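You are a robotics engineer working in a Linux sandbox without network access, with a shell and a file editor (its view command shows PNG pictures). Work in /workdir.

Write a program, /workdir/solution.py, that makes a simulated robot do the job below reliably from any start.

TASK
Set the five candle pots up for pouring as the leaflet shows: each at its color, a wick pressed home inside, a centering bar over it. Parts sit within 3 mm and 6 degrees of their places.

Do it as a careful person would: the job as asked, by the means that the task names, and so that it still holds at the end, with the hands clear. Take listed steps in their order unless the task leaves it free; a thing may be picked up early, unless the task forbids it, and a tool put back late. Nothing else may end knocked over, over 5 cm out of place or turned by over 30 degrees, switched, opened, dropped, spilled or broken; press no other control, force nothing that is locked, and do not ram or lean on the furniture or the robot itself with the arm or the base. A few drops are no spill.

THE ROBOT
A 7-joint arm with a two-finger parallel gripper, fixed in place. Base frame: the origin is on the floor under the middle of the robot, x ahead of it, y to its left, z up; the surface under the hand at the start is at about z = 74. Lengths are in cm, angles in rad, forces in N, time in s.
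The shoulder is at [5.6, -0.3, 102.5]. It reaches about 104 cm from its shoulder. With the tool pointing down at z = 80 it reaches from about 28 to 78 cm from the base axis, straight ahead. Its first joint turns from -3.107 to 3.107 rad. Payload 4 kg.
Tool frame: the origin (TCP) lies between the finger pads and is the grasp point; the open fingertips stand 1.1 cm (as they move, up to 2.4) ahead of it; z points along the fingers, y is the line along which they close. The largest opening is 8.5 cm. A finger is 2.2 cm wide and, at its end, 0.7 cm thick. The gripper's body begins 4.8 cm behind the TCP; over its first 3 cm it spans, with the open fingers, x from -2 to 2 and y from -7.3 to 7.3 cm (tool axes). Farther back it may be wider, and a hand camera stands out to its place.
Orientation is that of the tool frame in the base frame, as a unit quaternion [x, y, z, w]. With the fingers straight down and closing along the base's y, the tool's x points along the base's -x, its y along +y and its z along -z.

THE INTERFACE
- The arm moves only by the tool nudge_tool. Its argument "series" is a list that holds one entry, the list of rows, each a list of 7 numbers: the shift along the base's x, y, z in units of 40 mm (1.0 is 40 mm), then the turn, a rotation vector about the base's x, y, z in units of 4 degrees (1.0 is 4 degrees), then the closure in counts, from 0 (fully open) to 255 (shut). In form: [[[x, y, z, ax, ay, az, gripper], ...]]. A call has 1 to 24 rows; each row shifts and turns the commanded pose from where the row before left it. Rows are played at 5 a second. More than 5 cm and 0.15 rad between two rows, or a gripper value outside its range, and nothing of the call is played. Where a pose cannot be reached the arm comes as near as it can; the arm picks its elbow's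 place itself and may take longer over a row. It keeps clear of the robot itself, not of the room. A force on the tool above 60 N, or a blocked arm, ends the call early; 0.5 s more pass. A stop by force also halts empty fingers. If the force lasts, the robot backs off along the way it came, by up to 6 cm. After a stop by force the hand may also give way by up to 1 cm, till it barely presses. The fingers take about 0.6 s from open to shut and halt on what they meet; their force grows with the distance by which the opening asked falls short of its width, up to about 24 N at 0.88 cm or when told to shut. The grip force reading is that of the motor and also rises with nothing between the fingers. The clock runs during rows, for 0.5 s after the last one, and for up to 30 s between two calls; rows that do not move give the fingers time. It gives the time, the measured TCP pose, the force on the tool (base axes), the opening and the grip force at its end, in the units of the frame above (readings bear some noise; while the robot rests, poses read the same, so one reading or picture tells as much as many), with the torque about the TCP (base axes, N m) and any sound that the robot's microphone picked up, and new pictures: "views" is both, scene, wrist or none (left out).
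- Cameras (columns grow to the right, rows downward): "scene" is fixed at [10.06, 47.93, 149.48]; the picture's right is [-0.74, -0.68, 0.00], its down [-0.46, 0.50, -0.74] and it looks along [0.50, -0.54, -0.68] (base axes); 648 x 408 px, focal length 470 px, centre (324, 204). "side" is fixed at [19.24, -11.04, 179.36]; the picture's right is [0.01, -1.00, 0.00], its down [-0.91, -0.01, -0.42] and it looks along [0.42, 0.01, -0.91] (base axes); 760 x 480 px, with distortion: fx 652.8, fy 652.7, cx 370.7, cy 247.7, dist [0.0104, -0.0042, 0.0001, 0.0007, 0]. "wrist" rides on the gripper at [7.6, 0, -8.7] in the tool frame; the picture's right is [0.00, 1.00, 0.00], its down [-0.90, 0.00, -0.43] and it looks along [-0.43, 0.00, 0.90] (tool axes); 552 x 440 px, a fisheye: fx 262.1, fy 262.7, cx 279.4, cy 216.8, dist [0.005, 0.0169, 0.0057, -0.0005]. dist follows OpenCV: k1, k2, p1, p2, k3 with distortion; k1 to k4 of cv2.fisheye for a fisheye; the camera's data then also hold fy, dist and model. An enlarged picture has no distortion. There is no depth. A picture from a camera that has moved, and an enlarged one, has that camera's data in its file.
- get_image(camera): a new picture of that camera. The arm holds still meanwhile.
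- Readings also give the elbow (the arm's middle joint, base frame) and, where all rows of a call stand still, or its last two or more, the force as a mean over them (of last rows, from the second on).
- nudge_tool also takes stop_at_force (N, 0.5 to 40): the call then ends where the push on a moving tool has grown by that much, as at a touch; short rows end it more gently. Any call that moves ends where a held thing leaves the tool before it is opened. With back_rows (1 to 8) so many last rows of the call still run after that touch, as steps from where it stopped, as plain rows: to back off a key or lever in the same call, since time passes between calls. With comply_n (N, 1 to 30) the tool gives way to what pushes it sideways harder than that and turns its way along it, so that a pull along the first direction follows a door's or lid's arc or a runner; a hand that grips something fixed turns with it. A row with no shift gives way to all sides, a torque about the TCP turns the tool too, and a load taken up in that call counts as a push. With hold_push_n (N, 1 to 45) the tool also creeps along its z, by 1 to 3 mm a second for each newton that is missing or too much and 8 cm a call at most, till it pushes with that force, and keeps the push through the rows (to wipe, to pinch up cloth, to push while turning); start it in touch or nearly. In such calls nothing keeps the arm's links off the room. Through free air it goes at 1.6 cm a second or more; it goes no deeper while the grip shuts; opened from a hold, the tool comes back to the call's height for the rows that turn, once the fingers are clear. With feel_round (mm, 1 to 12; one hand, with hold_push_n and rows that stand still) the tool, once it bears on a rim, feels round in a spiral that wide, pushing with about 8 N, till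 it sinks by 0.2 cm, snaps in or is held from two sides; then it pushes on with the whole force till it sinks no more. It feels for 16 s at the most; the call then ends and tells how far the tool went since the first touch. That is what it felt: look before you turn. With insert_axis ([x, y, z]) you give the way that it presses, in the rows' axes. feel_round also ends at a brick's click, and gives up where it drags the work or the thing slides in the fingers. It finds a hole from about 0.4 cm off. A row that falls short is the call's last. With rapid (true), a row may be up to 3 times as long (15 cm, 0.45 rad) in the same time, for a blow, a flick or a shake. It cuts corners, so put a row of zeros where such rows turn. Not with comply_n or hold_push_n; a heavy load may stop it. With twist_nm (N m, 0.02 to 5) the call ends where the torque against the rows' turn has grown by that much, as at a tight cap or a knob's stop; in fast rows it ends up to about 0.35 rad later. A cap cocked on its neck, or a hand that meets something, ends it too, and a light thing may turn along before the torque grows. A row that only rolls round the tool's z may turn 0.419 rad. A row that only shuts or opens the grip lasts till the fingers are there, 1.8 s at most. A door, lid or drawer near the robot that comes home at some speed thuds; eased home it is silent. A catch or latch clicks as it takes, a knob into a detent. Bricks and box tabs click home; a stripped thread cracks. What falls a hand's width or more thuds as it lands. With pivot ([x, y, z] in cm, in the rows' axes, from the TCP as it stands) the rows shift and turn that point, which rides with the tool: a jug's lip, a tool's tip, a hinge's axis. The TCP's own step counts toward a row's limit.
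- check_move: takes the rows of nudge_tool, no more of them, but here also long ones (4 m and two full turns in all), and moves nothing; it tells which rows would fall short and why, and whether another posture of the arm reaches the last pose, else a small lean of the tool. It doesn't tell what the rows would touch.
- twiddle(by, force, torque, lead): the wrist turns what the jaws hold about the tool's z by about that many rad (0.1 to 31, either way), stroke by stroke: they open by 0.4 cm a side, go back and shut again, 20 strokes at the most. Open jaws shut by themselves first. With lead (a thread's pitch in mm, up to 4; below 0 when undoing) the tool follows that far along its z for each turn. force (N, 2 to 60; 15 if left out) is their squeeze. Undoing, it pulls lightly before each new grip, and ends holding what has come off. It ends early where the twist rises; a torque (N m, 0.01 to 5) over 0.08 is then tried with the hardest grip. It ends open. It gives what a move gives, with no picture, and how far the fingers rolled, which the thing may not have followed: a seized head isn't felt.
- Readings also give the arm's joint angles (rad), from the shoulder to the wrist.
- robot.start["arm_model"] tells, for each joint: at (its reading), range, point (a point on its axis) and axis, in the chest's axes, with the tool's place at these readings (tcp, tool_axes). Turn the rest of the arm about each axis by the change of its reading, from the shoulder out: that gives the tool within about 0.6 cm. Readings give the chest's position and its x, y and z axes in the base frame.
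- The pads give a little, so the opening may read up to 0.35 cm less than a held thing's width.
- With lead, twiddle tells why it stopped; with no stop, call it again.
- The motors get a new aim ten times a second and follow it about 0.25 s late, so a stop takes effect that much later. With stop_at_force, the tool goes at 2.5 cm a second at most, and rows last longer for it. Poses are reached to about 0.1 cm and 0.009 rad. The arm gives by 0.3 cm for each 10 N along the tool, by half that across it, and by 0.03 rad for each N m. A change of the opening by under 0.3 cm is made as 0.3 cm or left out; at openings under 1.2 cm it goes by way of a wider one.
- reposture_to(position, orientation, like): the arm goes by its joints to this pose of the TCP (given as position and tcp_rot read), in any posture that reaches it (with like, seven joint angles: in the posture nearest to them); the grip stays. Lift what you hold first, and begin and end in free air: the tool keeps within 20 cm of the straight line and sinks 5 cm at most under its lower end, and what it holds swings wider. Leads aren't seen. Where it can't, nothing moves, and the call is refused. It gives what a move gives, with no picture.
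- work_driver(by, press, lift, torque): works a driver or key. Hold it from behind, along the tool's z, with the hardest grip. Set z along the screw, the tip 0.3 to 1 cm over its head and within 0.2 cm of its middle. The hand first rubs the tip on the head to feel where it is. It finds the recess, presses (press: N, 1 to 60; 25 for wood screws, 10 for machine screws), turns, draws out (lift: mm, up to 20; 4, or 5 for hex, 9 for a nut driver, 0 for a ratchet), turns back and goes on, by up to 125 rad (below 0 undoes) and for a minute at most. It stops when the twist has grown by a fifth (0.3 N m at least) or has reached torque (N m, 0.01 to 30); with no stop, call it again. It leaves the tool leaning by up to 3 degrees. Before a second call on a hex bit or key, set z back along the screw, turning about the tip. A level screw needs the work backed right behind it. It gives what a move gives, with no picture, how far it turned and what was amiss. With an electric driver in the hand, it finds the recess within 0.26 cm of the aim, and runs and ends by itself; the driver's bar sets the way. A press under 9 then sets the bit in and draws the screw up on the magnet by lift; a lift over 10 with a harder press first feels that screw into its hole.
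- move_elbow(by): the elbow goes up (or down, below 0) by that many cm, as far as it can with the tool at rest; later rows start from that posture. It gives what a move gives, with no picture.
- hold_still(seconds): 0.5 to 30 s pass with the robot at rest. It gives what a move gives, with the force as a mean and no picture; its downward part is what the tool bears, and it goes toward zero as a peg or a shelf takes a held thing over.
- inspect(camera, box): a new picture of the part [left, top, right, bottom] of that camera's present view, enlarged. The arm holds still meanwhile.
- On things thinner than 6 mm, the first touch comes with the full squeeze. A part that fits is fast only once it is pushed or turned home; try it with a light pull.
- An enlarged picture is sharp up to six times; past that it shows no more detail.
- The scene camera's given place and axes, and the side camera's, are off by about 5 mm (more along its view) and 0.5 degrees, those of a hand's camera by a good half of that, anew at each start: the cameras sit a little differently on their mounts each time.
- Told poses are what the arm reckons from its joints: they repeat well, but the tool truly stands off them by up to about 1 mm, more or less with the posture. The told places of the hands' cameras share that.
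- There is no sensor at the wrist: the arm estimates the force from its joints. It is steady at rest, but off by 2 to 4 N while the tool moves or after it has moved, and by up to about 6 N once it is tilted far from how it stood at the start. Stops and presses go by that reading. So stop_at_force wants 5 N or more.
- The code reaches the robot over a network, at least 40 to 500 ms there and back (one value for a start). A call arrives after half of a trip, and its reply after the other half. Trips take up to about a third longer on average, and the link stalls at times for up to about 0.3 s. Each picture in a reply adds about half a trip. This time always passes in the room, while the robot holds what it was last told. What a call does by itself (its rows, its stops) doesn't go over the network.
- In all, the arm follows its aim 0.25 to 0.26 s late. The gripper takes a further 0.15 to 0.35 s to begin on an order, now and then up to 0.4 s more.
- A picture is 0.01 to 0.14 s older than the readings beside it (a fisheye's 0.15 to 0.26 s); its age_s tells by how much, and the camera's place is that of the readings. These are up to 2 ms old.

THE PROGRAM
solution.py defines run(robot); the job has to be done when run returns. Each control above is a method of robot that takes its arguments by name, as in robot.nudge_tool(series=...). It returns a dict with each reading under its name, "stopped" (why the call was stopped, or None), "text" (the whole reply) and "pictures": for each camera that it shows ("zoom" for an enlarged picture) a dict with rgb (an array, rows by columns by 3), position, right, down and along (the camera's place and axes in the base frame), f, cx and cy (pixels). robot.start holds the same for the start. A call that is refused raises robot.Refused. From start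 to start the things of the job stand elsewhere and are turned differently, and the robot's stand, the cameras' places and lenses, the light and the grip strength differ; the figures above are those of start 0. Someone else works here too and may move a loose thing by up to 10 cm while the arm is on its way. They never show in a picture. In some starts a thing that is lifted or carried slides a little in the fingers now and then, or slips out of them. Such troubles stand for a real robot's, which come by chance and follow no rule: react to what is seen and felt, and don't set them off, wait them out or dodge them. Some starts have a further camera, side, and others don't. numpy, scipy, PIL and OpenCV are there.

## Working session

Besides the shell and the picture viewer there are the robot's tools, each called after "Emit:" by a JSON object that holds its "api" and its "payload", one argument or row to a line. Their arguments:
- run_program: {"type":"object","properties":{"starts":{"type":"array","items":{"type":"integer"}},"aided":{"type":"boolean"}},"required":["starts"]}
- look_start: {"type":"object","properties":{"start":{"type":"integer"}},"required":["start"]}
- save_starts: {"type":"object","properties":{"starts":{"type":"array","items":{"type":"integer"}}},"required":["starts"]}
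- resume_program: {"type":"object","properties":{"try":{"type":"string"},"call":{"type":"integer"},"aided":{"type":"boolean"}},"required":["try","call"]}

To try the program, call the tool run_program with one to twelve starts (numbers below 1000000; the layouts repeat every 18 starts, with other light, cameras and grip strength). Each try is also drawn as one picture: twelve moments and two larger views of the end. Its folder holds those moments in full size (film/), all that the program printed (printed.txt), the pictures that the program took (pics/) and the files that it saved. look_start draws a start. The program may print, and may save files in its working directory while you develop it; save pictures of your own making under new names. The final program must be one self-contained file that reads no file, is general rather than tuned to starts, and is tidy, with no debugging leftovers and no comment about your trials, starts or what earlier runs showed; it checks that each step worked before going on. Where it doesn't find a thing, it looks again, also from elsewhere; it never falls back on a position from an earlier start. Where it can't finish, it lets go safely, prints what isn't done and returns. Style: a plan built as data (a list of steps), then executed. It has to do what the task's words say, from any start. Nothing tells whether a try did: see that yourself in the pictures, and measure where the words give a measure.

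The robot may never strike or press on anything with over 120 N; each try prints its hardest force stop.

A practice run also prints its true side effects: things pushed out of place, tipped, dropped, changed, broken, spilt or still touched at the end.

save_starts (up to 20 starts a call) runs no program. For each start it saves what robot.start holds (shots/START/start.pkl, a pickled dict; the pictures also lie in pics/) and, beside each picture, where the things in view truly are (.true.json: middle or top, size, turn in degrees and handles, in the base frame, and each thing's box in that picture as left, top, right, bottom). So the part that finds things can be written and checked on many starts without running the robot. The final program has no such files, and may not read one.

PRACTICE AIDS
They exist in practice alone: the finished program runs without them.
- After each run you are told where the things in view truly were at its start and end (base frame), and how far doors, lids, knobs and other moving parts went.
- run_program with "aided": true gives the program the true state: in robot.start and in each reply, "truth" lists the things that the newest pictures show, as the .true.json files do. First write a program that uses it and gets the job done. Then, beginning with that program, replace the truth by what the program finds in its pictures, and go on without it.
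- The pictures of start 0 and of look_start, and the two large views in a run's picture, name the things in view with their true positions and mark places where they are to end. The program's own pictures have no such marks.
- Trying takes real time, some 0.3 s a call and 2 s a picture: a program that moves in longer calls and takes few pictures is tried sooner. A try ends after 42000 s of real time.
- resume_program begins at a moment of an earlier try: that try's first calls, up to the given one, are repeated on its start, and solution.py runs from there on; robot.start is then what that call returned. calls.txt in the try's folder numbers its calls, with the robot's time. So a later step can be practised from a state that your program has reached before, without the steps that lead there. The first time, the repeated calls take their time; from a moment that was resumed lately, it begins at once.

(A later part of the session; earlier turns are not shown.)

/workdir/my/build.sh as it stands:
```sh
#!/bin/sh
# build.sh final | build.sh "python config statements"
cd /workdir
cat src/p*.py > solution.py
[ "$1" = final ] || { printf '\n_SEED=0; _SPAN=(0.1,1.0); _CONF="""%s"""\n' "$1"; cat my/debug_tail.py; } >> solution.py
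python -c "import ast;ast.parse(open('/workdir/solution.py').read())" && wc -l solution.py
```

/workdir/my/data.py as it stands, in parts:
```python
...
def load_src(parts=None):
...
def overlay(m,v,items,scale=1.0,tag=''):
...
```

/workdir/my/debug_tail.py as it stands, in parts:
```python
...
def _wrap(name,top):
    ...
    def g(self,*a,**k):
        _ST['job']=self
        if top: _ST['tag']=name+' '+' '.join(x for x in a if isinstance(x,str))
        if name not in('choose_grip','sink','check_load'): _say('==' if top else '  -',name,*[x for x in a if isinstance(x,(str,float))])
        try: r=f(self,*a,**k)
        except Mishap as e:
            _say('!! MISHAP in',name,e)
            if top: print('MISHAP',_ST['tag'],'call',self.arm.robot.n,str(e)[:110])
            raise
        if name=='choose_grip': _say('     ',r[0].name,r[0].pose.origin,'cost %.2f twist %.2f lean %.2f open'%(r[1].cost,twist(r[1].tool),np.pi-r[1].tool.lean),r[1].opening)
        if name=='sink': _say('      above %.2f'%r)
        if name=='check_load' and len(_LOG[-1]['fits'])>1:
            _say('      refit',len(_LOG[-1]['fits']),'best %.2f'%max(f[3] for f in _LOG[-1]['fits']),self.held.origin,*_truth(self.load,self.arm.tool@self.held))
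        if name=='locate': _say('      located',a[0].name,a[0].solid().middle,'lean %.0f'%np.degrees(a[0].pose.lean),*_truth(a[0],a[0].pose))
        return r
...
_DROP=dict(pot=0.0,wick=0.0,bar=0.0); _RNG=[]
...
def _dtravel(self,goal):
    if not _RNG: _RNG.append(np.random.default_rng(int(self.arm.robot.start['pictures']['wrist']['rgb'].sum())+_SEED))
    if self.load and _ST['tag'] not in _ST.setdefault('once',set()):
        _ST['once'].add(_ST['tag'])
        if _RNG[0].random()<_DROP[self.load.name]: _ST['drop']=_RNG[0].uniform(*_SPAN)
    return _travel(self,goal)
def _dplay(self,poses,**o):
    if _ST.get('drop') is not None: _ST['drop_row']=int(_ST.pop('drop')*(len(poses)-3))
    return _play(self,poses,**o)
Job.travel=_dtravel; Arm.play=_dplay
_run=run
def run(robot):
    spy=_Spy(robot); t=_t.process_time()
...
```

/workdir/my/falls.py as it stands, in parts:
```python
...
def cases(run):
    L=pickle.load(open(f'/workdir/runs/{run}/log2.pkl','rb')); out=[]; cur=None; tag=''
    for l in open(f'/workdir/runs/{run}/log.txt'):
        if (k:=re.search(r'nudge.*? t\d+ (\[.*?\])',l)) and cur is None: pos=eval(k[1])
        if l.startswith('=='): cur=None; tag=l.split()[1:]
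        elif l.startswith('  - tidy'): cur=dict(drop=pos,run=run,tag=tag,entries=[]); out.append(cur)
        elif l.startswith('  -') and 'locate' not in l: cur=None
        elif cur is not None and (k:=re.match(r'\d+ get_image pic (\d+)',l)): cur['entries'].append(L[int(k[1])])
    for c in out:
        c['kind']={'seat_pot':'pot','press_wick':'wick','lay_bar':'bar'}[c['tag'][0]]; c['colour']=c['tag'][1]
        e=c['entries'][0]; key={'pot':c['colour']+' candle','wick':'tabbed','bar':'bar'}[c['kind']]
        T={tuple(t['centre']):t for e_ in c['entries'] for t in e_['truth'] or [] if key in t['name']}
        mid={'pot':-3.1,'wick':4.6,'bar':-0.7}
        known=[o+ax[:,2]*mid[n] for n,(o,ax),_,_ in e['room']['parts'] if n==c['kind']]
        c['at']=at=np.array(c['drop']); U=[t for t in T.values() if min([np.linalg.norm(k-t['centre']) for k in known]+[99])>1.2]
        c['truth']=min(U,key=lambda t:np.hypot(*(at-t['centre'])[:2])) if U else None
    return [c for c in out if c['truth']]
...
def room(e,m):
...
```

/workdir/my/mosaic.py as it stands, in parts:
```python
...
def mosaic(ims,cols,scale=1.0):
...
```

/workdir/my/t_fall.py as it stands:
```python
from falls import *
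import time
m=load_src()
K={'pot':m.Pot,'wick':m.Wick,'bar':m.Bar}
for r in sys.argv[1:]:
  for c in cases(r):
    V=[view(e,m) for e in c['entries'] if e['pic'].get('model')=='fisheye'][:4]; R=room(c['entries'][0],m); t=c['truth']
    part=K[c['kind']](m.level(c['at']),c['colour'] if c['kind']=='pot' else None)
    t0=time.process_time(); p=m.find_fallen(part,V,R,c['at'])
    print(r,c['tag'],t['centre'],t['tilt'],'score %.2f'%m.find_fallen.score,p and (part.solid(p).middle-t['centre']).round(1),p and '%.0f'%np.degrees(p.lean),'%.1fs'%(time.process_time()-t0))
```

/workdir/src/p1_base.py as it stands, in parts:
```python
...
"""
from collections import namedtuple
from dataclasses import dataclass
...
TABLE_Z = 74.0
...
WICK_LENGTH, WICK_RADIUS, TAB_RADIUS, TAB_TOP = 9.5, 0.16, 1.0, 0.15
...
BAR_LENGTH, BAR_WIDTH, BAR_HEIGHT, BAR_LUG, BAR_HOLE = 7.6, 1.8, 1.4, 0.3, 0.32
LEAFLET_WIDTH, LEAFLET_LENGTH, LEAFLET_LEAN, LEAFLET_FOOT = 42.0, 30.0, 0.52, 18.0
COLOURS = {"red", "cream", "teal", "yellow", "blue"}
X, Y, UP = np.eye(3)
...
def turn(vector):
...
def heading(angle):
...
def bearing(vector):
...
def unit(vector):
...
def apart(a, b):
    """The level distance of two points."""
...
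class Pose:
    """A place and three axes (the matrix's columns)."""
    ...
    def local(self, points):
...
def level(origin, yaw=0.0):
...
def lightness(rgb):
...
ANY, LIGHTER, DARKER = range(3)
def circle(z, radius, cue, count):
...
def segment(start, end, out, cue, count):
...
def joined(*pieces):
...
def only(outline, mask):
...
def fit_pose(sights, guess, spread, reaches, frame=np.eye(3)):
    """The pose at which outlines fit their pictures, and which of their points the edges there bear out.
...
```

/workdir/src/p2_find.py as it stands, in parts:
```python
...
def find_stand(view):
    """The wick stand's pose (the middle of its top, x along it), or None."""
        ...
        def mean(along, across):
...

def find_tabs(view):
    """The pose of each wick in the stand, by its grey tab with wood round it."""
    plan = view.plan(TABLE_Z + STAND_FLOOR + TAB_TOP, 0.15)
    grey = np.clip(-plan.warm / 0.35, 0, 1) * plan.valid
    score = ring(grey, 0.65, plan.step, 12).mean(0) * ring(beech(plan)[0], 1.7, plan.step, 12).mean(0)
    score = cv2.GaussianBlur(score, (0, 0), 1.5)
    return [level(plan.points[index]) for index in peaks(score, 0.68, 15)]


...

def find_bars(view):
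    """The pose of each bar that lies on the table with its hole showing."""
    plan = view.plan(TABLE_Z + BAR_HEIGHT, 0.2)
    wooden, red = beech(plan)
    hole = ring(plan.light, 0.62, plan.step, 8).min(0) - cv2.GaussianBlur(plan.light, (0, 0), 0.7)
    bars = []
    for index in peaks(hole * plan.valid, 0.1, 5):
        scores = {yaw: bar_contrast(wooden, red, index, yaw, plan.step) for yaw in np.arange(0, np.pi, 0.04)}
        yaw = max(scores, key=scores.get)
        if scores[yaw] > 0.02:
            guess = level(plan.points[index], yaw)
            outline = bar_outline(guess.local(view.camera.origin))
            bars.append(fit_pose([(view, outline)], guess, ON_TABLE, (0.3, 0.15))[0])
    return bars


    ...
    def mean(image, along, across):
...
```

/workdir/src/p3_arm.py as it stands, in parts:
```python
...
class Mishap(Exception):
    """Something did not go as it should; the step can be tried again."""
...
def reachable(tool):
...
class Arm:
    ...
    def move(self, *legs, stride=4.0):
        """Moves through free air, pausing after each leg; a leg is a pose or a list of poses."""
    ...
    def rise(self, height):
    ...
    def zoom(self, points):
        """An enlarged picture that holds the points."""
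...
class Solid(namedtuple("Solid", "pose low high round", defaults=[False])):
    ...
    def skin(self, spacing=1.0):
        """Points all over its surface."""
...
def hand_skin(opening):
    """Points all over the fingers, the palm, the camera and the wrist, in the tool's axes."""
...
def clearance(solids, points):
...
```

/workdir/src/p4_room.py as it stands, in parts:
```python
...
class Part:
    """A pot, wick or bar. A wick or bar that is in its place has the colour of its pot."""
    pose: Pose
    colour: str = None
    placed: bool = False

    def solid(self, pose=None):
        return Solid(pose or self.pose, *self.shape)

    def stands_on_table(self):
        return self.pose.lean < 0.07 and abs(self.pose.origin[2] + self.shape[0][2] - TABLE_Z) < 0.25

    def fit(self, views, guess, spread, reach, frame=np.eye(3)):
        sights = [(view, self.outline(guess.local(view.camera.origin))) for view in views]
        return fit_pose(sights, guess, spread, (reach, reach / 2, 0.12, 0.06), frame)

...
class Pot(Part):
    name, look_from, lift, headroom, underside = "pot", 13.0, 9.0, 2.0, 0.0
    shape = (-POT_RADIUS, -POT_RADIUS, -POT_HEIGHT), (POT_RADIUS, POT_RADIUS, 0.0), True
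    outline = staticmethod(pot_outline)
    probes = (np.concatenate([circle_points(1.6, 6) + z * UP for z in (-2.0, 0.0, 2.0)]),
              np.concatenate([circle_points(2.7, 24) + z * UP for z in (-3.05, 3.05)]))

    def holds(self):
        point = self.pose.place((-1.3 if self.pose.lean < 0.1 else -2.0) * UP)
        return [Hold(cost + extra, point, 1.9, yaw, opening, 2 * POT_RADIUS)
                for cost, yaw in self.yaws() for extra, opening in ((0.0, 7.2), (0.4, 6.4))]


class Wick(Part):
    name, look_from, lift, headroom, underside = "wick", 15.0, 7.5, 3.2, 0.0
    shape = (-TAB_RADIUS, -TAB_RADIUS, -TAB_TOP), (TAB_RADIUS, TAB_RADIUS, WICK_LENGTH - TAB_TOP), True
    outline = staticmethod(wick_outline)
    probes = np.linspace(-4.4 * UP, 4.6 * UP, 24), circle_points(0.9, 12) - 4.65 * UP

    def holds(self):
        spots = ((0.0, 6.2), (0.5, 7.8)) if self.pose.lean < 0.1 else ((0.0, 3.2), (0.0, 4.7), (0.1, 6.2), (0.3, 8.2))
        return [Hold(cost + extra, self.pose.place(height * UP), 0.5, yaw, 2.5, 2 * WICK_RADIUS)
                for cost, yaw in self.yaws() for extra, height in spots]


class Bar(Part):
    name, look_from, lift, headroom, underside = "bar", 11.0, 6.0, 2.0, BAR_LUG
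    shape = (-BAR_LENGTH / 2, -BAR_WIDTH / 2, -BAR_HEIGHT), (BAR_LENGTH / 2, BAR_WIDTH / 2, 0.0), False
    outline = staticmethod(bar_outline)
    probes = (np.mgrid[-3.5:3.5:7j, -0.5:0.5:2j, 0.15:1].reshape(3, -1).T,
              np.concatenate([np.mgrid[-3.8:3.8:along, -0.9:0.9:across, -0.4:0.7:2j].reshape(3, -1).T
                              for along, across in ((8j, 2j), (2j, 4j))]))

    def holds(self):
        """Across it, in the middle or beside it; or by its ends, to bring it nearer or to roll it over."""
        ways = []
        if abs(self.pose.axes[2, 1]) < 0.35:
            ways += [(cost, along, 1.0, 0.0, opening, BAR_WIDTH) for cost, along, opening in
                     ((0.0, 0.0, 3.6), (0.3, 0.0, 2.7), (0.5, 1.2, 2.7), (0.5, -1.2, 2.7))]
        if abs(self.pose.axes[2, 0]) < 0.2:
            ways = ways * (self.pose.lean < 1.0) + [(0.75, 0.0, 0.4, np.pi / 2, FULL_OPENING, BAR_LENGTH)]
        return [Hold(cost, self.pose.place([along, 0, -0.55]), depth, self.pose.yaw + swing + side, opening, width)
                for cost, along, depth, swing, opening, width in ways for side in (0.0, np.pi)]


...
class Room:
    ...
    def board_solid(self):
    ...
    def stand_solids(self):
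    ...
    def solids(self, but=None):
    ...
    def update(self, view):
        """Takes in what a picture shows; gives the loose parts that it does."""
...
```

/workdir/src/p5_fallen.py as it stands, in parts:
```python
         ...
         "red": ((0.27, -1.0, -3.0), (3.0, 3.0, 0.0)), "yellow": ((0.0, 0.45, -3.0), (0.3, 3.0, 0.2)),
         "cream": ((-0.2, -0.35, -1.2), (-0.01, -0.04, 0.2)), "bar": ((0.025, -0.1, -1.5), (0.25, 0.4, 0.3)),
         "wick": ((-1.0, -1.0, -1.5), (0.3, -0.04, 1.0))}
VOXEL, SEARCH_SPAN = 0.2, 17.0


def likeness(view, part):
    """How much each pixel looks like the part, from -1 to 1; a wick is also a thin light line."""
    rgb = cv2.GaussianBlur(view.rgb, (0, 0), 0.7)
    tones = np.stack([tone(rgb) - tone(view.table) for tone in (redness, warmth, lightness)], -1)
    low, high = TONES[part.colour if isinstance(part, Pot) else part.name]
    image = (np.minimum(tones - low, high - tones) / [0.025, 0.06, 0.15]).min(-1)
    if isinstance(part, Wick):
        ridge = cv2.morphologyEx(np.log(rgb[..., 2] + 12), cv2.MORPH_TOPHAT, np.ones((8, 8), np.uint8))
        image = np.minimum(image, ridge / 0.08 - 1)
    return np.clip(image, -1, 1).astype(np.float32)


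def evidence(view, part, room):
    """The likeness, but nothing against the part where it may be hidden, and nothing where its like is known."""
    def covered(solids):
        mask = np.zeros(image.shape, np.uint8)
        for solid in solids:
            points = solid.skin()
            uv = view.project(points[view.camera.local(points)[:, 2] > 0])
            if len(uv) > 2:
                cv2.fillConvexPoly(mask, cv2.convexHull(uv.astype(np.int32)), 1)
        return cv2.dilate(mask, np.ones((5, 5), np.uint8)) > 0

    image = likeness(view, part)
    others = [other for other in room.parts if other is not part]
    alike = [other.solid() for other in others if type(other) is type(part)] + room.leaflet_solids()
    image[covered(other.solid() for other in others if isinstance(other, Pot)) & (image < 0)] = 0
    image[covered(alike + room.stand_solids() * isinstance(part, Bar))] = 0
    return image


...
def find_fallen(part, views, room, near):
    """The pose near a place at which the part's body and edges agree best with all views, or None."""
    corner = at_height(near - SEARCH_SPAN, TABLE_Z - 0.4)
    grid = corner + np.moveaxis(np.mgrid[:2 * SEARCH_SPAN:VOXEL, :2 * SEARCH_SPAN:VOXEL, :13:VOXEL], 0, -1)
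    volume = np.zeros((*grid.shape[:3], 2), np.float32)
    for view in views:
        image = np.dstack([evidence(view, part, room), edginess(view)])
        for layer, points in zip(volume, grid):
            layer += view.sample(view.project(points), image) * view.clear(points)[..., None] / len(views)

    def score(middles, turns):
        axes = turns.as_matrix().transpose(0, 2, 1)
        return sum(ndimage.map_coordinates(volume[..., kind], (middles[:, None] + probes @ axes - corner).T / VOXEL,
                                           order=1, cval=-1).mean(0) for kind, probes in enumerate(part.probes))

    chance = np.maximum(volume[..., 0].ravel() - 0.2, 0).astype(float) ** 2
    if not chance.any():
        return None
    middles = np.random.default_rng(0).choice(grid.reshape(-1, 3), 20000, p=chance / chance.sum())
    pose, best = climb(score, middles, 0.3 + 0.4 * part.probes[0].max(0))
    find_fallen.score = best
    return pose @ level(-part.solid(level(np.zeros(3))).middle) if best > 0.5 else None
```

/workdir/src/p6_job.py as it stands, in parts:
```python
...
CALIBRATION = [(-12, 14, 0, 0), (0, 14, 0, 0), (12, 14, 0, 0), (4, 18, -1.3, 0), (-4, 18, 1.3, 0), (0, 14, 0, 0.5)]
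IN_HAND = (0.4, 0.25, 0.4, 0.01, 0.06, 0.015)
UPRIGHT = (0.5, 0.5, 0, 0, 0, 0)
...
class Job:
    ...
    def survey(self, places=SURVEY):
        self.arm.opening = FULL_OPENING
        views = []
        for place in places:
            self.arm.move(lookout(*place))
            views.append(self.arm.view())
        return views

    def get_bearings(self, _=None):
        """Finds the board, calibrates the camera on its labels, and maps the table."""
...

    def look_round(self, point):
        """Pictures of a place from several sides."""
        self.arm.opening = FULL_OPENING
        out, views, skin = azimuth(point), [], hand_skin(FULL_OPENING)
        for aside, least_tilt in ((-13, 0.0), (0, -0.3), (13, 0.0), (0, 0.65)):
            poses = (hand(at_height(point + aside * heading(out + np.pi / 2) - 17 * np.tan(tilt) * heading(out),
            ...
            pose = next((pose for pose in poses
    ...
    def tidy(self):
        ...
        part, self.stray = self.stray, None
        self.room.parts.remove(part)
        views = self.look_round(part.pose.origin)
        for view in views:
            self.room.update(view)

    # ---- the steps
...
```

```bash
cd /workdir && python - <<'E'
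s=open('src/p5_fallen.py').read()
s=s.replace('''    image = (np.minimum(tones - low, high - tones) / [0.025, 0.06, 0.15]).min(-1)
''','''    image = np.maximum(np.minimum(tones - low, high - tones) / [0.025, 0.06, 0.15], [-1, -1, 0]).min(-1)
''').replace('"bar": ((0.025, -0.1, -1.5)','"bar": ((0.025, -0.1, -0.7)')
s+='''

def fit_fallen(part, views, guess):
    """The pose near a guess, whichever way round, that fits close pictures best, and the share of edges borne out."""
    middle = level(part.solid(level(np.zeros(3))).middle)
    fits = []
    for flip in part.flips:
        pose = guess @ middle @ flip @ middle.inverse
        for reaches in ((0.6, 0.3), (0.2, 0.1, 0.06)):
            sights = [(view, part.contour(pose.local(view.camera.origin))) for view in views]
            pose, borne = fit_pose(sights, pose, ANYHOW, reaches)
        fits.append((pose, borne.mean()))
    fit_fallen.fits = fits
    return max(fits, key=lambda fit: fit[1])
'''
s=s.replace("VOXEL, SEARCH_SPAN = 0.2, 17.0\n","VOXEL, SEARCH_SPAN = 0.2, 17.0\nANYHOW = (0.6, 0.6, 0.6, 0.2, 0.2, 0.2)\n")
open('src/p5_fallen.py','w').write(s)

s=open('src/p2_find.py').read()
s=s.replace('''def find_tabs(view):''','''def wick_contour(eye):
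    """The tab, the sides of the wick and its end."""
    out = heading(bearing(eye) + np.pi / 2)
    end = (WICK_LENGTH - TAB_TOP) * UP
    return joined(circle(-TAB_TOP / 2, TAB_RADIUS, ANY, 24), segment(end - 0.05 * out, end + 0.05 * out, UP, ANY, 4),
                  *(segment(side * WICK_RADIUS * out + UP, side * WICK_RADIUS * out + 9 * UP, side * out, ANY, 14)
                    for side in (-1, 1)))


def find_tabs(view):''')
s=s.replace('''def find_bars(view):''','''def box_edges(eye, middle, half):
    """The edges of those faces of a box that the camera sees."""
    sight, spans, pieces = unit(eye - middle), np.diag(half), []
    for index, first, second in itertools.product(range(3), (-1, 1), (-1, 1)):
        along, a, b = spans[index] - 0.1 * unit(spans[index]), first * spans[index - 1], second * spans[index - 2]
        if max(sight @ unit(a), sight @ unit(b)) > 0.15:
            count = int(2 + 4 * half[index])
            pieces.append(segment(middle + a + b - along, middle + a + b + along, unit(a + b), ANY, count))
    return joined(*pieces)


def bar_contour(eye):
    """What a camera on any side sees of the body, the hole and the lugs."""
    body = BAR_HEIGHT - BAR_LUG
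    pieces = [box_edges(eye, -body / 2 * UP, (BAR_LENGTH / 2, BAR_WIDTH / 2, body / 2))]
    height = unit(eye)[2]
    if abs(height) > 0.4:
        pieces.append(circle(0.0 if height > 0 else -body, BAR_HOLE, LIGHTER, 12))
    if height < 0.25:
        for side in (-1, 1):
            lug = box_edges(eye, side * LUG_PLACE * X - (body + BAR_LUG / 2) * UP, LUG_HALF)
            pieces.append(only(lug, lug.points[:, 2] < 0.01 - BAR_HEIGHT))
    return joined(*pieces)


def find_bars(view):''')
open('src/p2_find.py','w').write(s)

s=open('src/p1_base.py').read()
s=s.replace("from collections import namedtuple","import itertools\nfrom collections import namedtuple")
s=s.replace("LEAFLET_WIDTH, LEAFLET_LENGTH","LUG_PLACE, LUG_HALF = 1.5, (0.8, 0.7, BAR_LUG / 2)\nLEAFLET_WIDTH, LEAFLET_LENGTH",1)
open('src/p1_base.py','w').write(s)

s=open('src/p4_room.py').read()
s=s.replace("    outline = staticmethod(pot_outline)\n","    outline = contour = staticmethod(pot_outline)\n")
s=s.replace("    outline = staticmethod(wick_outline)\n","    outline, contour = staticmethod(wick_outline), staticmethod(wick_contour)\n")
s=s.replace("    outline = staticmethod(bar_outline)\n","""    outline, contour = staticmethod(bar_outline), staticmethod(bar_contour)
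    flips = [Pose(along * X, turn(X * roll)) for along in (0.0, -0.9, 0.9) for roll in np.arange(8) * np.pi / 4]
""")
s=s.replace('''    placed: bool = False

''','''    placed: bool = False
    flips = [Pose(np.zeros(3), turn(X * angle)) for angle in (0.0, np.pi)]

''')
open('src/p4_room.py','w').write(s)

s=open('src/p6_job.py').read()
s=s.replace('''    def look_round(self, point):
        """Pictures of a place from several sides."""''','''    def look_round(self, point, shown=None):
        """Pictures of a place from several sides, enlarged if the points to be shown are given."""''')
s=s.replace('''                views.append(self.arm.view())
        return views

    def measure''','''                views.append(self.arm.view() if shown is None else self.arm.zoom(shown))
        return views

    def locate(self, part):
        """Finds a part however it lies, first near where it was last known."""
        last = part.solid().middle
        for place in [last, *sorted(SEARCH_PLACES, key=lambda place: apart(place, last))]:
            views = self.look_round(place)
            for view in views:
                self.room.stand = find_stand(view) or self.room.stand
            guess = views and find_fallen(part, views, self.room, place)
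            if guess:
                solid = part.solid(guess)
                pose, borne = fit_fallen(part, self.look_round(solid.middle, solid.skin()), guess)
                if borne > 0.0:
                    part.pose = pose
                    return
        raise Mishap(f"the {part.name} is nowhere to be seen")

    def measure''')
s=s.replace('''        self.room.parts.remove(part)
        views = self.look_round(part.pose.origin)
        for view in views:
            self.room.update(view)
''','''        self.room.parts.remove(part)
        self.locate(part)
''')
s=s.replace("IN_HAND = (","SEARCH_PLACES = [np.array([x, y, TABLE_Z]) for x in (50.0, 72.0) for y in (-42.0, -14.0, 14.0, 42.0)]\nIN_HAND = (")
open('src/p6_job.py','w').write(s)

s=open('my/debug_tail.py').read()
s=s.replace('''        if _RNG[0].random()<_DROP[self.load.name]: _ST['drop']=_RNG[0].uniform(*_SPAN)
''','''        if _RNG[0].random()<_DROP[self.load.name]:
            if _RNG[0].random()<_TIP[self.load.name]:
                self.arm.rise(7.0); a=self.arm.aim; ax=a.axes[:,int(self.load.name!='bar')]*_RNG[0].choice([-1,1])*_RNG[0].uniform(0.7,1.0)
                for sg in (1,-1):
                    g=Pose(a.origin+2*UP,turn(sg*ax)@a.axes)
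                    if reachable(g) and clearance(self.room.solids(but=self.load),g.place(hand_skin(6)))>1: _ST['drop']=1.0; self.arm.move(g)
            _ST['drop']=_RNG[0].uniform(*_SPAN)
''').replace("_RNG=[]","_RNG=[]; _TIP=dict(pot=0.0,wick=0.0,bar=0.0)")
s=s.replace("""'lean %.0f'%np.degrees(a[0].pose.lean),""","""'lean %.0f'%np.degrees(a[0].pose.lean),'score %.2f'%find_fallen.score,'borne %.2f'%max(f[1] for f in fit_fallen.fits),""")
open('my/debug_tail.py','w').write(s)
s=open('my/falls.py').read()
s=s.replace(r"\d+ get_image pic (\d+)",r"\d+ \w+ pic (\d+)")
open('my/falls.py','w').write(s)
E
cd my; python t_fall.py 016_start1 016_start5 | grep bar; cd ..; sh my/build.sh '_DROP.update(pot=0.45,wick=0.2,bar=1.0); _TIP.update(pot=1.0,bar=0.5)'
```

```text
016_start1 ['lay_bar', 'red'] [66.5, -29.3, 74.9] 90 score 1.09 [ 0.6 -0.3 -0.3] 69 2.2s
016_start1 ['lay_bar', 'cream'] [66.8, 13.2, 74.9] 90 score 1.60 [ 0.1 -0.1  0.7] 88 2.2s
016_start1 ['lay_bar', 'teal'] [66.9, 7.5, 74.7] 0 score 1.61 [ 0.  -0.1  0.5] 52 2.0s
016_start5 ['lay_bar', 'cream'] [50.2, -9.0, 75.0] 56 score 1.58 [0.  0.4 0.5] 88 2.1s
016_start5 ['lay_bar', 'teal'] [73.7, -22.8, 74.7] 0 score 1.54 [-0.1 -0.3  0.2] 76 2.2s
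016_start5 ['lay_bar', 'yellow'] [51.1, -25.9, 74.7] 0 score 1.67 [0.4 0.  0.1] 58 2.1s
1630 solution.py
```

```bash
cd /workdir && python - <<'E'
s=open('src/p5_fallen.py').read()
s=s.replace('''    image = np.maximum(np.minimum(tones - low, high - tones) / [0.025, 0.06, 0.15], [-1, -1, 0]).min(-1)
''','''    image = (np.minimum(tones - low, high - tones) / [0.025, 0.06, 0.15]).min(-1)
''').replace('"bar": ((0.025, -0.1, -0.7)','"bar": ((0.025, -0.1, -1.5)')
s=s.replace('''    image[covered(alike + room.stand_solids() * isinstance(part, Bar))] = 0
''','''    image[covered(alike)] = 0
    if isinstance(part, Bar):
        dark = lightness(view.rgb) < lightness(view.table) - 0.45
        image[covered(room.stand_solids()) | (covered([room.board_solid()]) & dark & (image > 0))] = 0
''')
open('src/p5_fallen.py','w').write(s)
E
cd my; python t_fall.py 016_start1 016_start5 | grep bar; cd ..; sh my/build.sh '_DROP.update(pot=0.45,wick=0.2,bar=1.0); _TIP.update(pot=1.0,bar=0.5)'
```

```text
016_start1 ['lay_bar', 'red'] [66.5, -29.3, 74.9] 90 score 1.39 [ 0.8 -0.3 -0.2] 102 2.3s
016_start1 ['lay_bar', 'cream'] [66.8, 13.2, 74.9] 90 score 1.72 [-0.2  0.2 -0. ] 89 2.2s
016_start1 ['lay_bar', 'teal'] [66.9, 7.5, 74.7] 0 score 1.66 [-0.1  0.   0.7] 127 2.2s
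016_start5 ['lay_bar', 'cream'] [50.2, -9.0, 75.0] 56 score 1.60 [0.1 0.4 0.4] 97 2.1s
016_start5 ['lay_bar', 'teal'] [73.7, -22.8, 74.7] 0 score 1.58 [ 0.1 -0.1  0.2] 101 2.2s
016_start5 ['lay_bar', 'yellow'] [51.1, -25.9, 74.7] 0 score 1.68 [ 0.1 -0.   0.2] 123 2.1s
1633 solution.py
```

Emit:
{"api": "run_program", "payload": {
  "starts": [6,7,9],
  "aided": true
}}

```text
start 6: the program ran to its end; ended at 559 s after 248 calls; force stops 0; side effects: none; picture: runs/017_start6/film.png
truly, at the start (base frame, cm): red candle pot middle [76.8, 26.9, 77.1], turned 80.0 degrees; centering bar middle [45.4, -41.5, 74.7], turned 96.0 degrees; cream candle pot middle [82.0, 18.6, 77.1], turned -5.0 degrees; centering bar middle [48.6, -31.4, 74.7], turned 164.0 degrees; teal candle pot middle [45.5, 8.0, 77.1], turned 112.0 degrees; centering bar middle [73.7, -33.1, 74.7], turned -115.0 degrees; yellow candle pot middle [67.6, 16.9, 77.1], turned -112.0 degrees; centering bar middle [58.8, -41.2, 74.7], turned -26.0 degrees; blue candle pot middle [56.4, 33.6, 77.1], turned -177.0 degrees; centering bar middle [52.6, -54.4, 74.7], turned 80.0 degrees; tabbed wick middle [72.2, 2.7, 79.5], turned -87.0 degrees; tabbed wick middle [72.5, -2.5, 79.5], turned -87.0 degrees; tabbed wick middle [72.8, -7.6, 79.5], turned -87.0 degrees; tabbed wick middle [73.1, -12.8, 79.5], turned -87.0 degrees; tabbed wick middle [73.4, -18.0, 79.5], turned -87.0 degrees; wick stand middle [72.8, -7.6, 74.8], turned -87.0 degrees
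truly, at the end (base frame, cm): red candle pot middle [80.2, 29.0, 77.1], turned 76.0 degrees; centering bar middle [50.1, -38.4, 74.7], turned 108.0 degrees; cream candle pot middle [59.7, 0.4, 77.9], turned -19.0 degrees; centering bar middle [50.1, -27.0, 74.9], turned 52.0 degrees; teal candle pot middle [59.7, -8.1, 77.9], turned 101.0 degrees; centering bar middle [73.7, -33.1, 74.7], turned -115.0 degrees; yellow candle pot middle [59.7, -16.4, 77.9], turned -127.0 degrees; centering bar middle [66.0, -30.7, 74.9], turned -123.0 degrees; blue candle pot middle [59.5, -24.9, 77.9], turned 151.0 degrees; centering bar middle [52.6, -54.4, 74.7], turned 80.0 degrees; tabbed wick middle [72.2, 2.7, 79.5], turned -87.0 degrees; tabbed wick middle [58.2, 1.0, 79.8], turned -62.0 degrees; tabbed wick middle [59.7, -8.1, 80.1], turned -77.0 degrees; tabbed wick middle [59.7, -16.4, 80.1], turned -68.0 degrees; tabbed wick middle [59.5, -24.9, 80.1], turned -72.0 degrees; wick stand middle [72.8, -7.6, 74.8], turned -87.0 degrees
MISHAP seat_pot red call 73 debug drop: the held thing left the tool
Not done: red pot
MISHAP press_wick cream call 155 debug drop: the held thing left the tool
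Not done: cream wick
MISHAP lay_bar teal call 176 debug drop: the held thing left the tool
Not done: teal bar
MISHAP lay_bar yellow call 202 debug drop: the held thing left the tool
Not done: yellow bar
MISHAP lay_bar blue call 223 debug drop: the held thing left the tool
Not done: blue bar

start 7: the program ran to its end; ended at 378 s after 175 calls; force stops 0; side effects: none; picture: runs/017_start7/film.png
truly, at the start (base frame, cm): red candle pot middle [76.8, 41.0, 77.1], turned -97.0 degrees; centering bar middle [39.4, -8.6, 74.7], turned -122.0 degrees; cream candle pot middle [67.9, 33.9, 77.1], turned -82.0 degrees; centering bar middle [44.9, -26.0, 74.7], turned -161.0 degrees; teal candle pot middle [45.1, 22.6, 77.1], turned -121.0 degrees; centering bar middle [76.2, -17.8, 74.7], turned 170.0 degrees; yellow candle pot middle [70.3, 23.6, 77.1], turned 68.0 degrees; centering bar middle [59.3, -38.2, 74.7], turned -98.0 degrees; blue candle pot middle [57.7, 44.4, 77.1], turned 57.0 degrees; centering bar middle [77.2, -39.2, 74.7], turned 71.0 degrees; tabbed wick middle [69.3, 8.6, 79.5], turned -79.0 degrees; tabbed wick middle [70.3, 3.5, 79.5], turned -79.0 degrees; tabbed wick middle [71.3, -1.6, 79.5], turned -79.0 degrees; tabbed wick middle [72.3, -6.7, 79.5], turned -79.0 degrees; tabbed wick middle [73.2, -11.8, 79.5], turned -79.0 degrees
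truly, at the end (base frame, cm): red candle pot middle [76.8, 41.0, 77.1], turned -97.0 degrees; centering bar middle [39.4, -8.6, 74.7], turned -122.0 degrees; cream candle pot middle [59.6, 15.4, 77.9], turned -106.0 degrees; centering bar middle [44.5, -25.0, 74.9], turned -153.0 degrees; teal candle pot middle [46.8, 19.5, 77.1], turned -155.0 degrees; centering bar middle [76.2, -17.8, 74.7], turned 170.0 degrees; yellow candle pot middle [77.2, 34.6, 76.8], turned -77.0 degrees; centering bar middle [59.3, -38.2, 74.7], turned -98.0 degrees; blue candle pot middle [59.7, -9.8, 77.9], turned 16.0 degrees; centering bar middle [77.2, -39.2, 74.7], turned 71.0 degrees; tabbed wick middle [69.3, 8.6, 79.5], turned -79.0 degrees; tabbed wick middle [70.3, 3.5, 79.5], turned -79.0 degrees; tabbed wick middle [71.3, -1.6, 79.5], turned -79.0 degrees; tabbed wick middle [59.6, 15.4, 80.1], turned -70.0 degrees; tabbed wick middle [59.7, -9.8, 80.2], turned -60.0 degrees; wick stand middle [71.3, -1.6, 74.8], turned -79.0 degrees
MISHAP seat_pot teal call 33 debug drop: the held thing left the tool
Not done: teal pot
MISHAP seat_pot yellow call 69 debug drop: the held thing left the tool
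Not done: yellow pot
MISHAP seat_pot red call 108 the fingers met something above the pot
Not done: red pot
MISHAP press_wick blue call 117 debug drop: the held thing left the tool
Not done: blue wick
MISHAP lay_bar cream call 153 debug drop: the held thing left the tool
Not done: cream bar

start 9: the program ran to its end; ended at 455 s after 201 calls; force stops 0; side effects: none; picture: runs/017_start9/film.png
truly, at the start (base frame, cm): red candle pot middle [80.9, 41.4, 77.1], turned 65.0 degrees; centering bar middle [44.1, -24.5, 74.7], turned -31.0 degrees; cream candle pot middle [66.6, 35.7, 77.1], turned -82.0 degrees; centering bar middle [64.7, -19.2, 74.7], turned -159.0 degrees; teal candle pot middle [50.4, 37.6, 77.1], turned -43.0 degrees; centering bar middle [72.7, -18.8, 74.7], turned -115.0 degrees; yellow candle pot middle [74.5, 24.5, 77.1], turned -69.0 degrees; centering bar middle [59.1, -31.8, 74.7], turned -90.0 degrees; blue candle pot middle [54.1, 47.4, 77.1], turned -3.0 degrees; centering bar middle [61.1, -46.9, 74.7], turned 79.0 degrees; tabbed wick middle [68.3, 13.4, 79.5], turned -88.0 degrees; tabbed wick middle [68.4, 8.2, 79.5], turned -88.0 degrees; tabbed wick middle [68.5, 3.0, 79.5], turned -88.0 degrees; tabbed wick middle [68.7, -2.2, 79.5], turned -88.0 degrees; tabbed wick middle [68.8, -7.4, 79.5], turned -88.0 degrees
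truly, at the end (base frame, cm): red candle pot middle [59.6, 23.8, 77.9], turned 40.0 degrees; centering bar middle [45.2, -21.1, 74.7], turned -30.0 degrees; cream candle pot middle [59.6, 15.3, 77.9], turned -112.0 degrees; centering bar middle [64.7, -19.2, 74.7], turned -159.0 degrees; teal candle pot middle [55.4, 38.5, 77.1], turned -14.0 degrees; centering bar middle [72.7, -18.8, 74.7], turned -115.0 degrees; yellow candle pot middle [84.6, 27.8, 76.8], turned -72.0 degrees; centering bar middle [59.1, -31.8, 74.7], turned -90.0 degrees; blue candle pot middle [57.4, 51.3, 77.1], turned -4.0 degrees; centering bar middle [61.1, -46.9, 74.7], turned 79.0 degrees; tabbed wick middle [68.2, 13.6, 79.5], turned -88.0 degrees; tabbed wick middle [68.4, 8.4, 79.5], turned -88.0 degrees; tabbed wick middle [68.5, 3.2, 79.5], turned -88.0 degrees; tabbed wick middle [66.6, 17.7, 78.8], turned -84.0 degrees; tabbed wick middle [59.6, 15.3, 80.1], turned -77.0 degrees; wick stand middle [68.5, 3.2, 74.8], turned -88.0 degrees
MISHAP seat_pot teal call 33 debug drop: the held thing left the tool
Not done: teal pot
MISHAP seat_pot blue call 59 debug drop: the held thing left the tool
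Not done: blue pot
MISHAP seat_pot yellow call 98 debug drop: the held thing left the tool
Not done: yellow pot
MISHAP press_wick red call 153 debug drop: the held thing left the tool
Not done: red wick
MISHAP lay_bar cream call 178 debug drop: the held thing left the tool
Not done: cream bar
```

```bash
cd /workdir; grep -h located runs/017_*/log.txt; cd my; cat > t_fit.py <<'E'
from falls import *
import time
m=load_src()
K={'pot':m.Pot,'wick':m.Wick,'bar':m.Bar}; ims=[]; kinds=sys.argv[1]
for r in sys.argv[2:]:
  for c in cases(r):
    if c['kind'] not in kinds: continue
    V=[view(e,m) for e in c['entries'] if e['pic'].get('model')=='fisheye'][:4]; Z=[view(e,m) for e in c['entries'] if e['pic'].get('model')!='fisheye'][:4]
    R=room(c['entries'][0],m); t=c['truth']
    part=K[c['kind']](m.level(c['at']),c['colour'] if c['kind']=='pot' else None)
    t0=time.process_time(); g=m.find_fallen(part,V,R,c['at'])
    if not g or not Z: print(r,c['tag'],'none'); continue
    p,b=m.fit_fallen(part,Z,g)
    print(r[4:],c['tag'][1],c['kind'],t['tilt'],'score %.2f'%m.find_fallen.score,(part.solid(g).middle-t['centre']).round(1),'%.0f'%np.degrees(g.lean),'->',(part.solid(p).middle-t['centre']).round(1),'%.0f'%np.degrees(p.lean),' '.join('%.2f@%.0f'%(f[1],np.degrees(f[0].lean)) for f in sorted(m.fit_fallen.fits,key=lambda f:-f[1])[:5]),'%.1fs'%(time.process_time()-t0))
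    for v in Z: ims.append(cv2.resize(overlay(m,v,[(part.contour(p.local(v.camera.origin)),p)]),(380,380),interpolation=cv2.INTER_AREA))
    ims+=[np.zeros_like(ims[-1])]*(-len(ims)%4)
cv2.imwrite('a.png',mosaic(ims,4))
E
python t_fit.py bar 017_start6 017_start7 017_start9
```

```text
      located pot [80.22 28.89 77.1 ] lean 0 score 1.63 borne 0.82 err [ 0.02 -0.11 -0.  ] 0 76.0
      located wick [57.61  1.12 80.92] lean 149 score 1.43 borne 0.57 err [-0.59  0.12  1.12] 31 -62.0
      located bar [ 66.04 -30.85  74.94] lean 90 score 1.70 borne 0.86 err [ 0.04 -0.15  0.04] 90 -123.0
      located bar [ 49.89 -26.93  74.85] lean 90 score 1.53 borne 0.86 err [-0.21  0.07 -0.05] 90 52.0
      located bar [ 66.05 -30.87  74.99] lean 90 score 1.74 borne 0.84 err [ 0.05 -0.17  0.09] 90 -123.0
      located pot [46.75 19.44 77.1 ] lean 179 score 1.83 borne 0.88 err [-0.05 -0.06 -0.  ] 0 -155.0
      located pot [77.01 34.82 76.62] lean 91 score 1.36 borne 0.76 err [ 0.01  0.02 -0.08] 90 -72.0
      located wick [63.49  2.28 75.98] lean 90 score 1.62 borne 0.61 err [-6.81 -1.22 -3.52] 0 -79.0
      located bar [ 44.45 -25.09  74.84] lean 89 score 1.73 borne 0.79 err [-0.05 -0.09 -0.06] 90 -153.0
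      located pot [55.4  38.6  77.11] lean 0 score 1.78 borne 0.73 err [-0.    0.1   0.01] 0 -14.0
      located pot [57.45 51.43 77.12] lean 0 score 1.73 borne 0.79 err [0.05 0.13 0.02] 0 -4.0
      located pot [84.68 27.9  76.79] lean 91 score 1.46 borne 0.71 err [ 0.08  0.1  -0.01] 90 -72.0
      located wick [66.57 17.86 78.85] lean 0 score 1.48 borne 0.71 err [-0.03  0.16  0.05] 0 -84.0
      located bar [ 45.24 -21.    74.7 ] lean 1 score 1.62 borne 0.84 err [ 0.04  0.1  -0.  ] 0 -30.0
start6 teal bar 90 score 1.68 [ 0.2 -0.2  0.2] 82 -> [ 0.  -0.2  0. ] 89 0.81@89 0.64@84 0.60@123 0.57@123 0.51@71 6.0s
start6 yellow bar 90 score 1.42 [ 0.1 -0.4  0.1] 73 -> [ 0.  -0.1 -0. ] 90 0.82@90 0.80@90 0.79@90 0.51@33 0.51@175 5.4s
start6 blue bar 0 score 1.75 [15.9  7.5  0.2] 90 -> [16.   7.5  0.3] 89 0.84@89 0.82@89 0.78@92 0.78@91 0.70@87 6.4s
start7 cream bar 90 score 0.75 [14.4 10.3  0.4] 134 -> [14.4 10.3  0.4] 134 0.00@134 0.00@89 0.00@44 0.00@1 0.00@46 3.8s
start9 cream bar 0 score 0.82 [22.3 15.3 -0.4] 13 -> [22.3 15.3 -0.4] 13 0.00@13 0.00@58 0.00@103 0.00@148 0.00@167 3.6s
```

View /workdir/my/a.png

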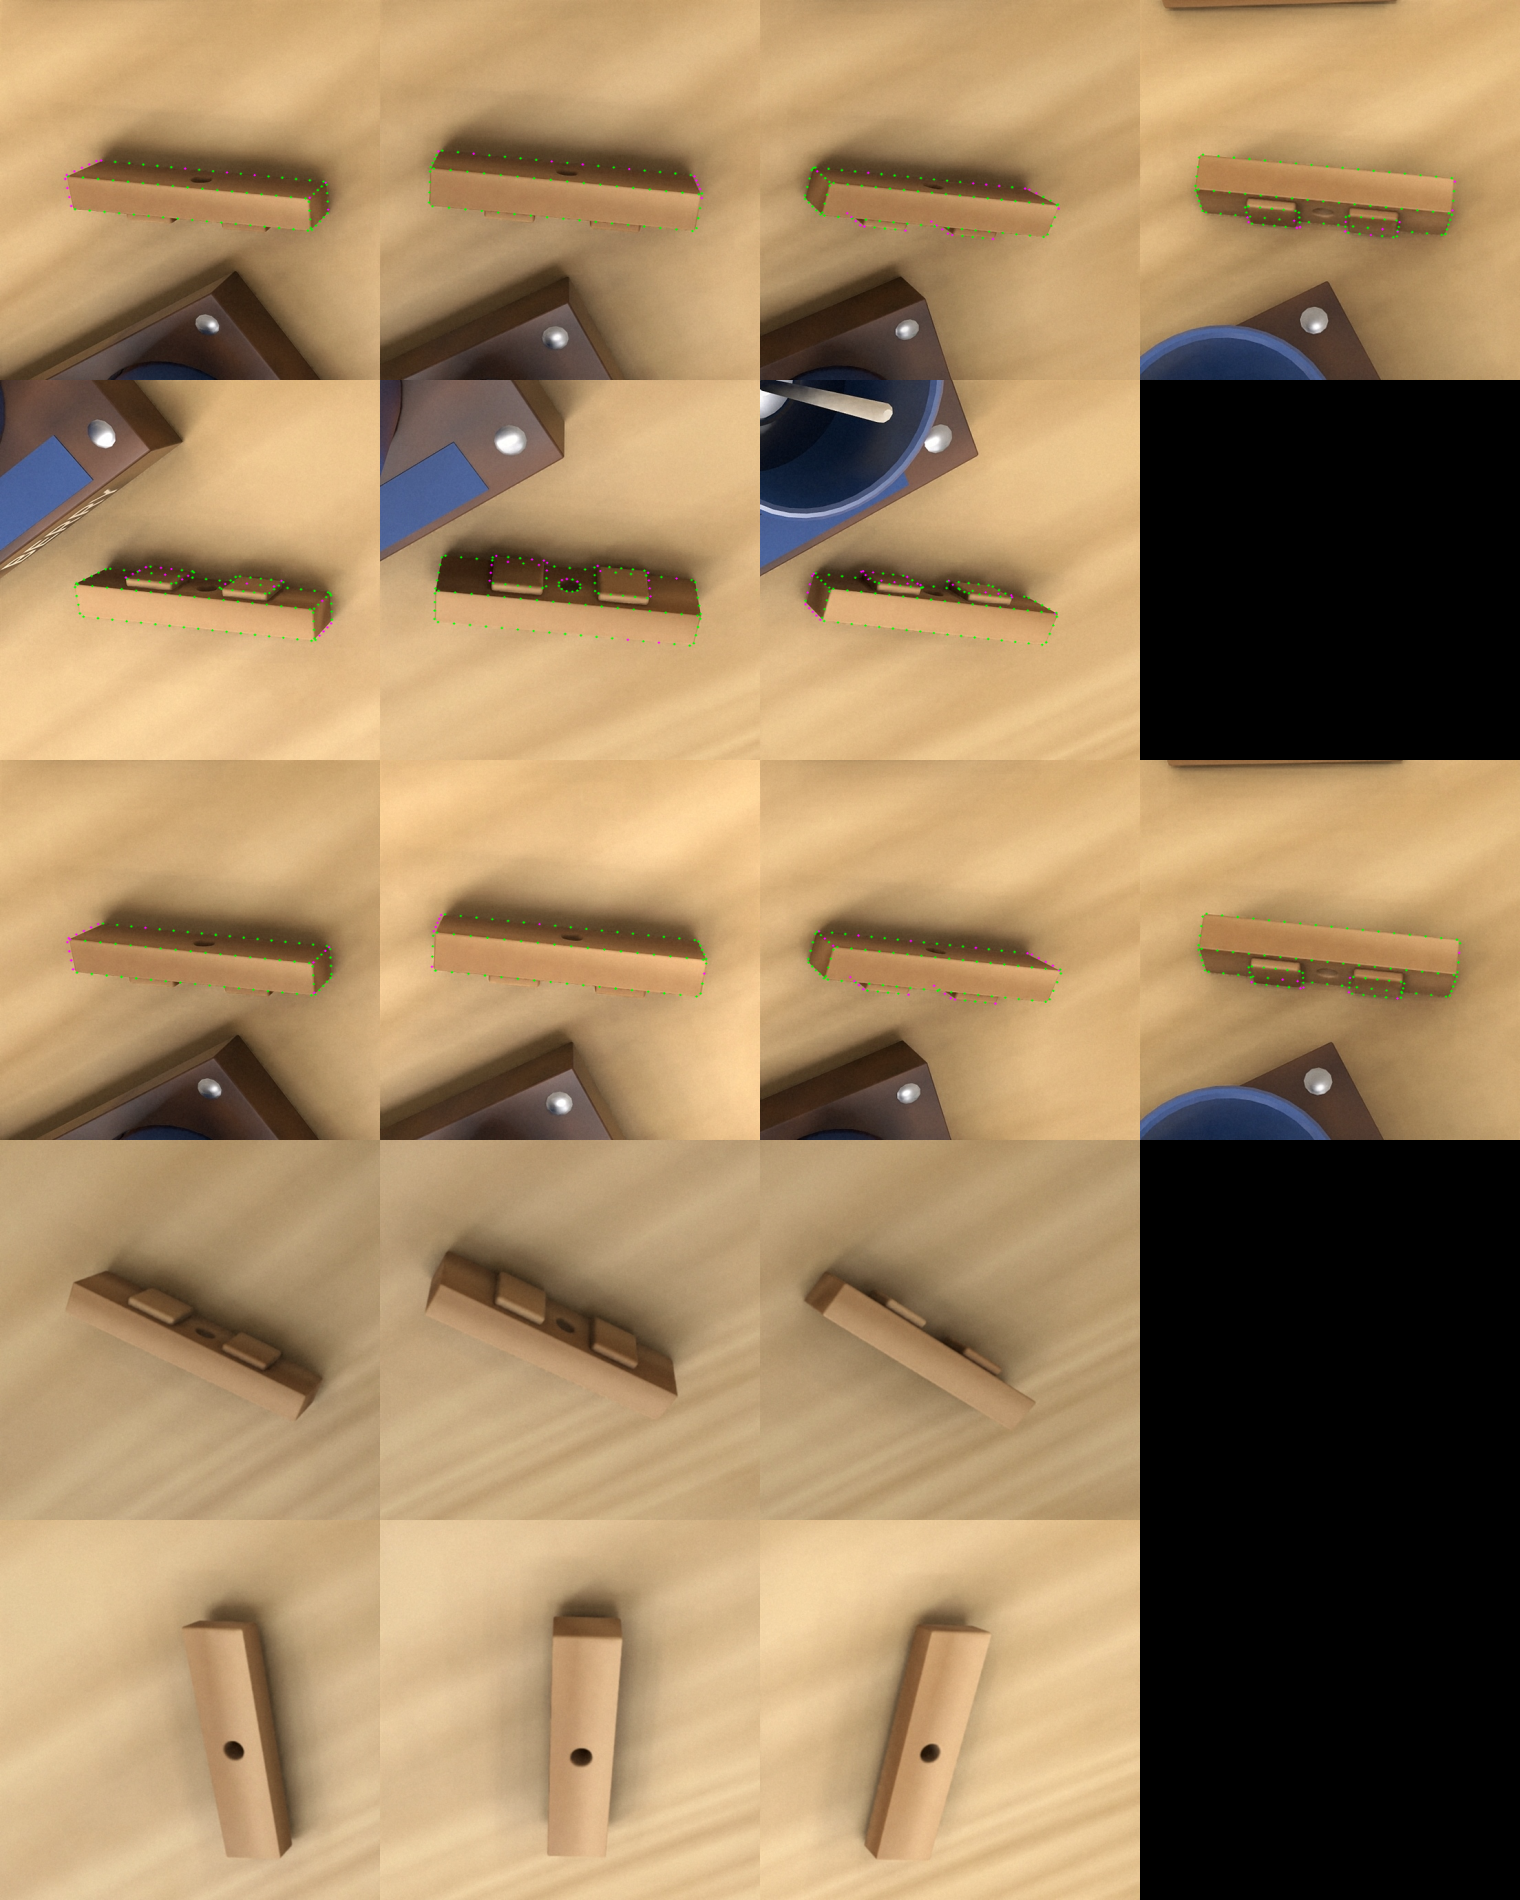

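```bash
cd /workdir/my && python - <<'E'
s=open('falls.py').read()
s=s.replace("c['at']=at=np.array(c['drop'])","W=[e for e in c['entries'] if e['pic'].get('model')=='fisheye'][:3]; c['at']=at=(np.array(W[0]['read']['position'])+W[-1]['read']['position'])/2")
open('falls.py','w').write(s)
s=open('../src/p5_fallen.py').read()
s=s.replace("fits.append((pose, borne.mean()))","fits.append((pose, borne))").replace("key=lambda fit: fit[1])","key=lambda fit: (fit[1] - 0.5).sum())").replace("if best > 0.5 else","if best > 1.0 else")
open('../src/p5_fallen.py','w').write(s)
s=open('t_fit.py').read()
s=s.replace("'%.2f@%.0f'%(f[1],","'%.0f(%.2f)@%.0f'%((f[1]-.5).sum(),f[1].mean(),").replace("key=lambda f:-f[1])[:5]","key=lambda f:-(f[1]-.5).sum())[:3]").replace("(380,380)","(300,300)")
open('t_fit.py','w').write(s)
s=open('debug_tail.py').read()
s=s.replace("max(f[1] for f in fit_fallen.fits)","max(f[1].mean() for f in fit_fallen.fits)")
open('debug_tail.py','w').write(s)
s=open('../src/p1_base.py').read()
s=s.replace("1.5, (0.8, 0.7, BAR_LUG / 2)","1.48, (0.76, 0.75, BAR_LUG / 2)")
open('../src/p1_base.py','w').write(s)
E
python t_fit.py bar,pot 017_start6 017_start7 017_start9; python t_fit.py wick 017_start6 017_start7 017_start9
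```

```text
start6 red pot 0 score 1.64 [ 0.2 -0.2 -0. ] 176 -> [ 0.  -0.1 -0. ] 0 180(0.82)@0 89(0.74)@180 2.7s
start6 teal bar 90 score 1.69 [ 0.2 -0.3  0.1] 82 -> [ 0.1 -0.2  0. ] 88 117(0.82)@88 48(0.62)@84 40(0.61)@89 5.8s
start6 yellow bar 90 score 1.43 [ 0.  -0.3 -0.1] 140 -> [ 0.  -0.1 -0.1] 90 108(0.80)@90 108(0.80)@90 80(0.81)@90 5.1s
start6 blue bar 0 score 1.74 [16.2  7.5  0.2] 89 -> [16.   7.5  0.3] 88 112(0.81)@88 112(0.81)@88 92(0.72)@92 5.8s
start7 teal pot 0 score 1.82 [-0.1 -0.1 -0.1] 2 -> [-0.1 -0.1 -0. ] 0 170(0.87)@0 82(0.76)@179 2.5s
start7 yellow pot 90 score 1.35 [ 0.1 -0.  -0.4] 90 -> [ 0.   0.  -0.1] 91 112(0.76)@91 94(0.70)@89 2.5s
start7 cream bar 90 score 1.72 [-0.   0.  -0.2] 123 -> [-0.1 -0.1 -0.1] 89 102(0.80)@89 101(0.80)@89 74(0.79)@90 5.0s
start9 teal pot 0 score 1.76 [0.  0.1 0.3] 180 -> [-0.   0.1  0. ] 0 132(0.72)@0 66(0.66)@180 2.7s
start9 blue pot 0 score 1.72 [ 0.1  0.1 -0. ] 1 -> [0.1 0.1 0. ] 0 184(0.80)@0 80(0.69)@180 2.7s
start9 yellow pot 90 score 1.45 [ 0.1  0.5 -0.5] 89 -> [ 0.1  0.1 -0. ] 92 88(0.71)@92 47(0.59)@90 2.7s
start9 cream bar 0 score 1.63 [0.8 0.3 0. ] 84 -> [ 0.   0.1 -0. ] 1 90(0.86)@1 88(0.86)@1 86(0.84)@0 5.0s
start6 cream wick 31 score 1.64 [ 5.1  6.8 -4. ] 90 -> [ 4.2  7.2 -4.6] 100 -75(0.05)@100 -84(0.00)@90 1.9s
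start7 blue wick 0 score 1.63 [ 3.5 11.9 -4.5] 89 -> [ 3.8 11.9 -4.3] 88 11(0.57)@88 -1(0.49)@94 1.9s
start9 red wick 0 score 1.46 [-0.   0.3  0.1] 1 -> [-0.   0.2  0. ] 0 45(0.70)@0 -5(0.48)@180 2.2s
```

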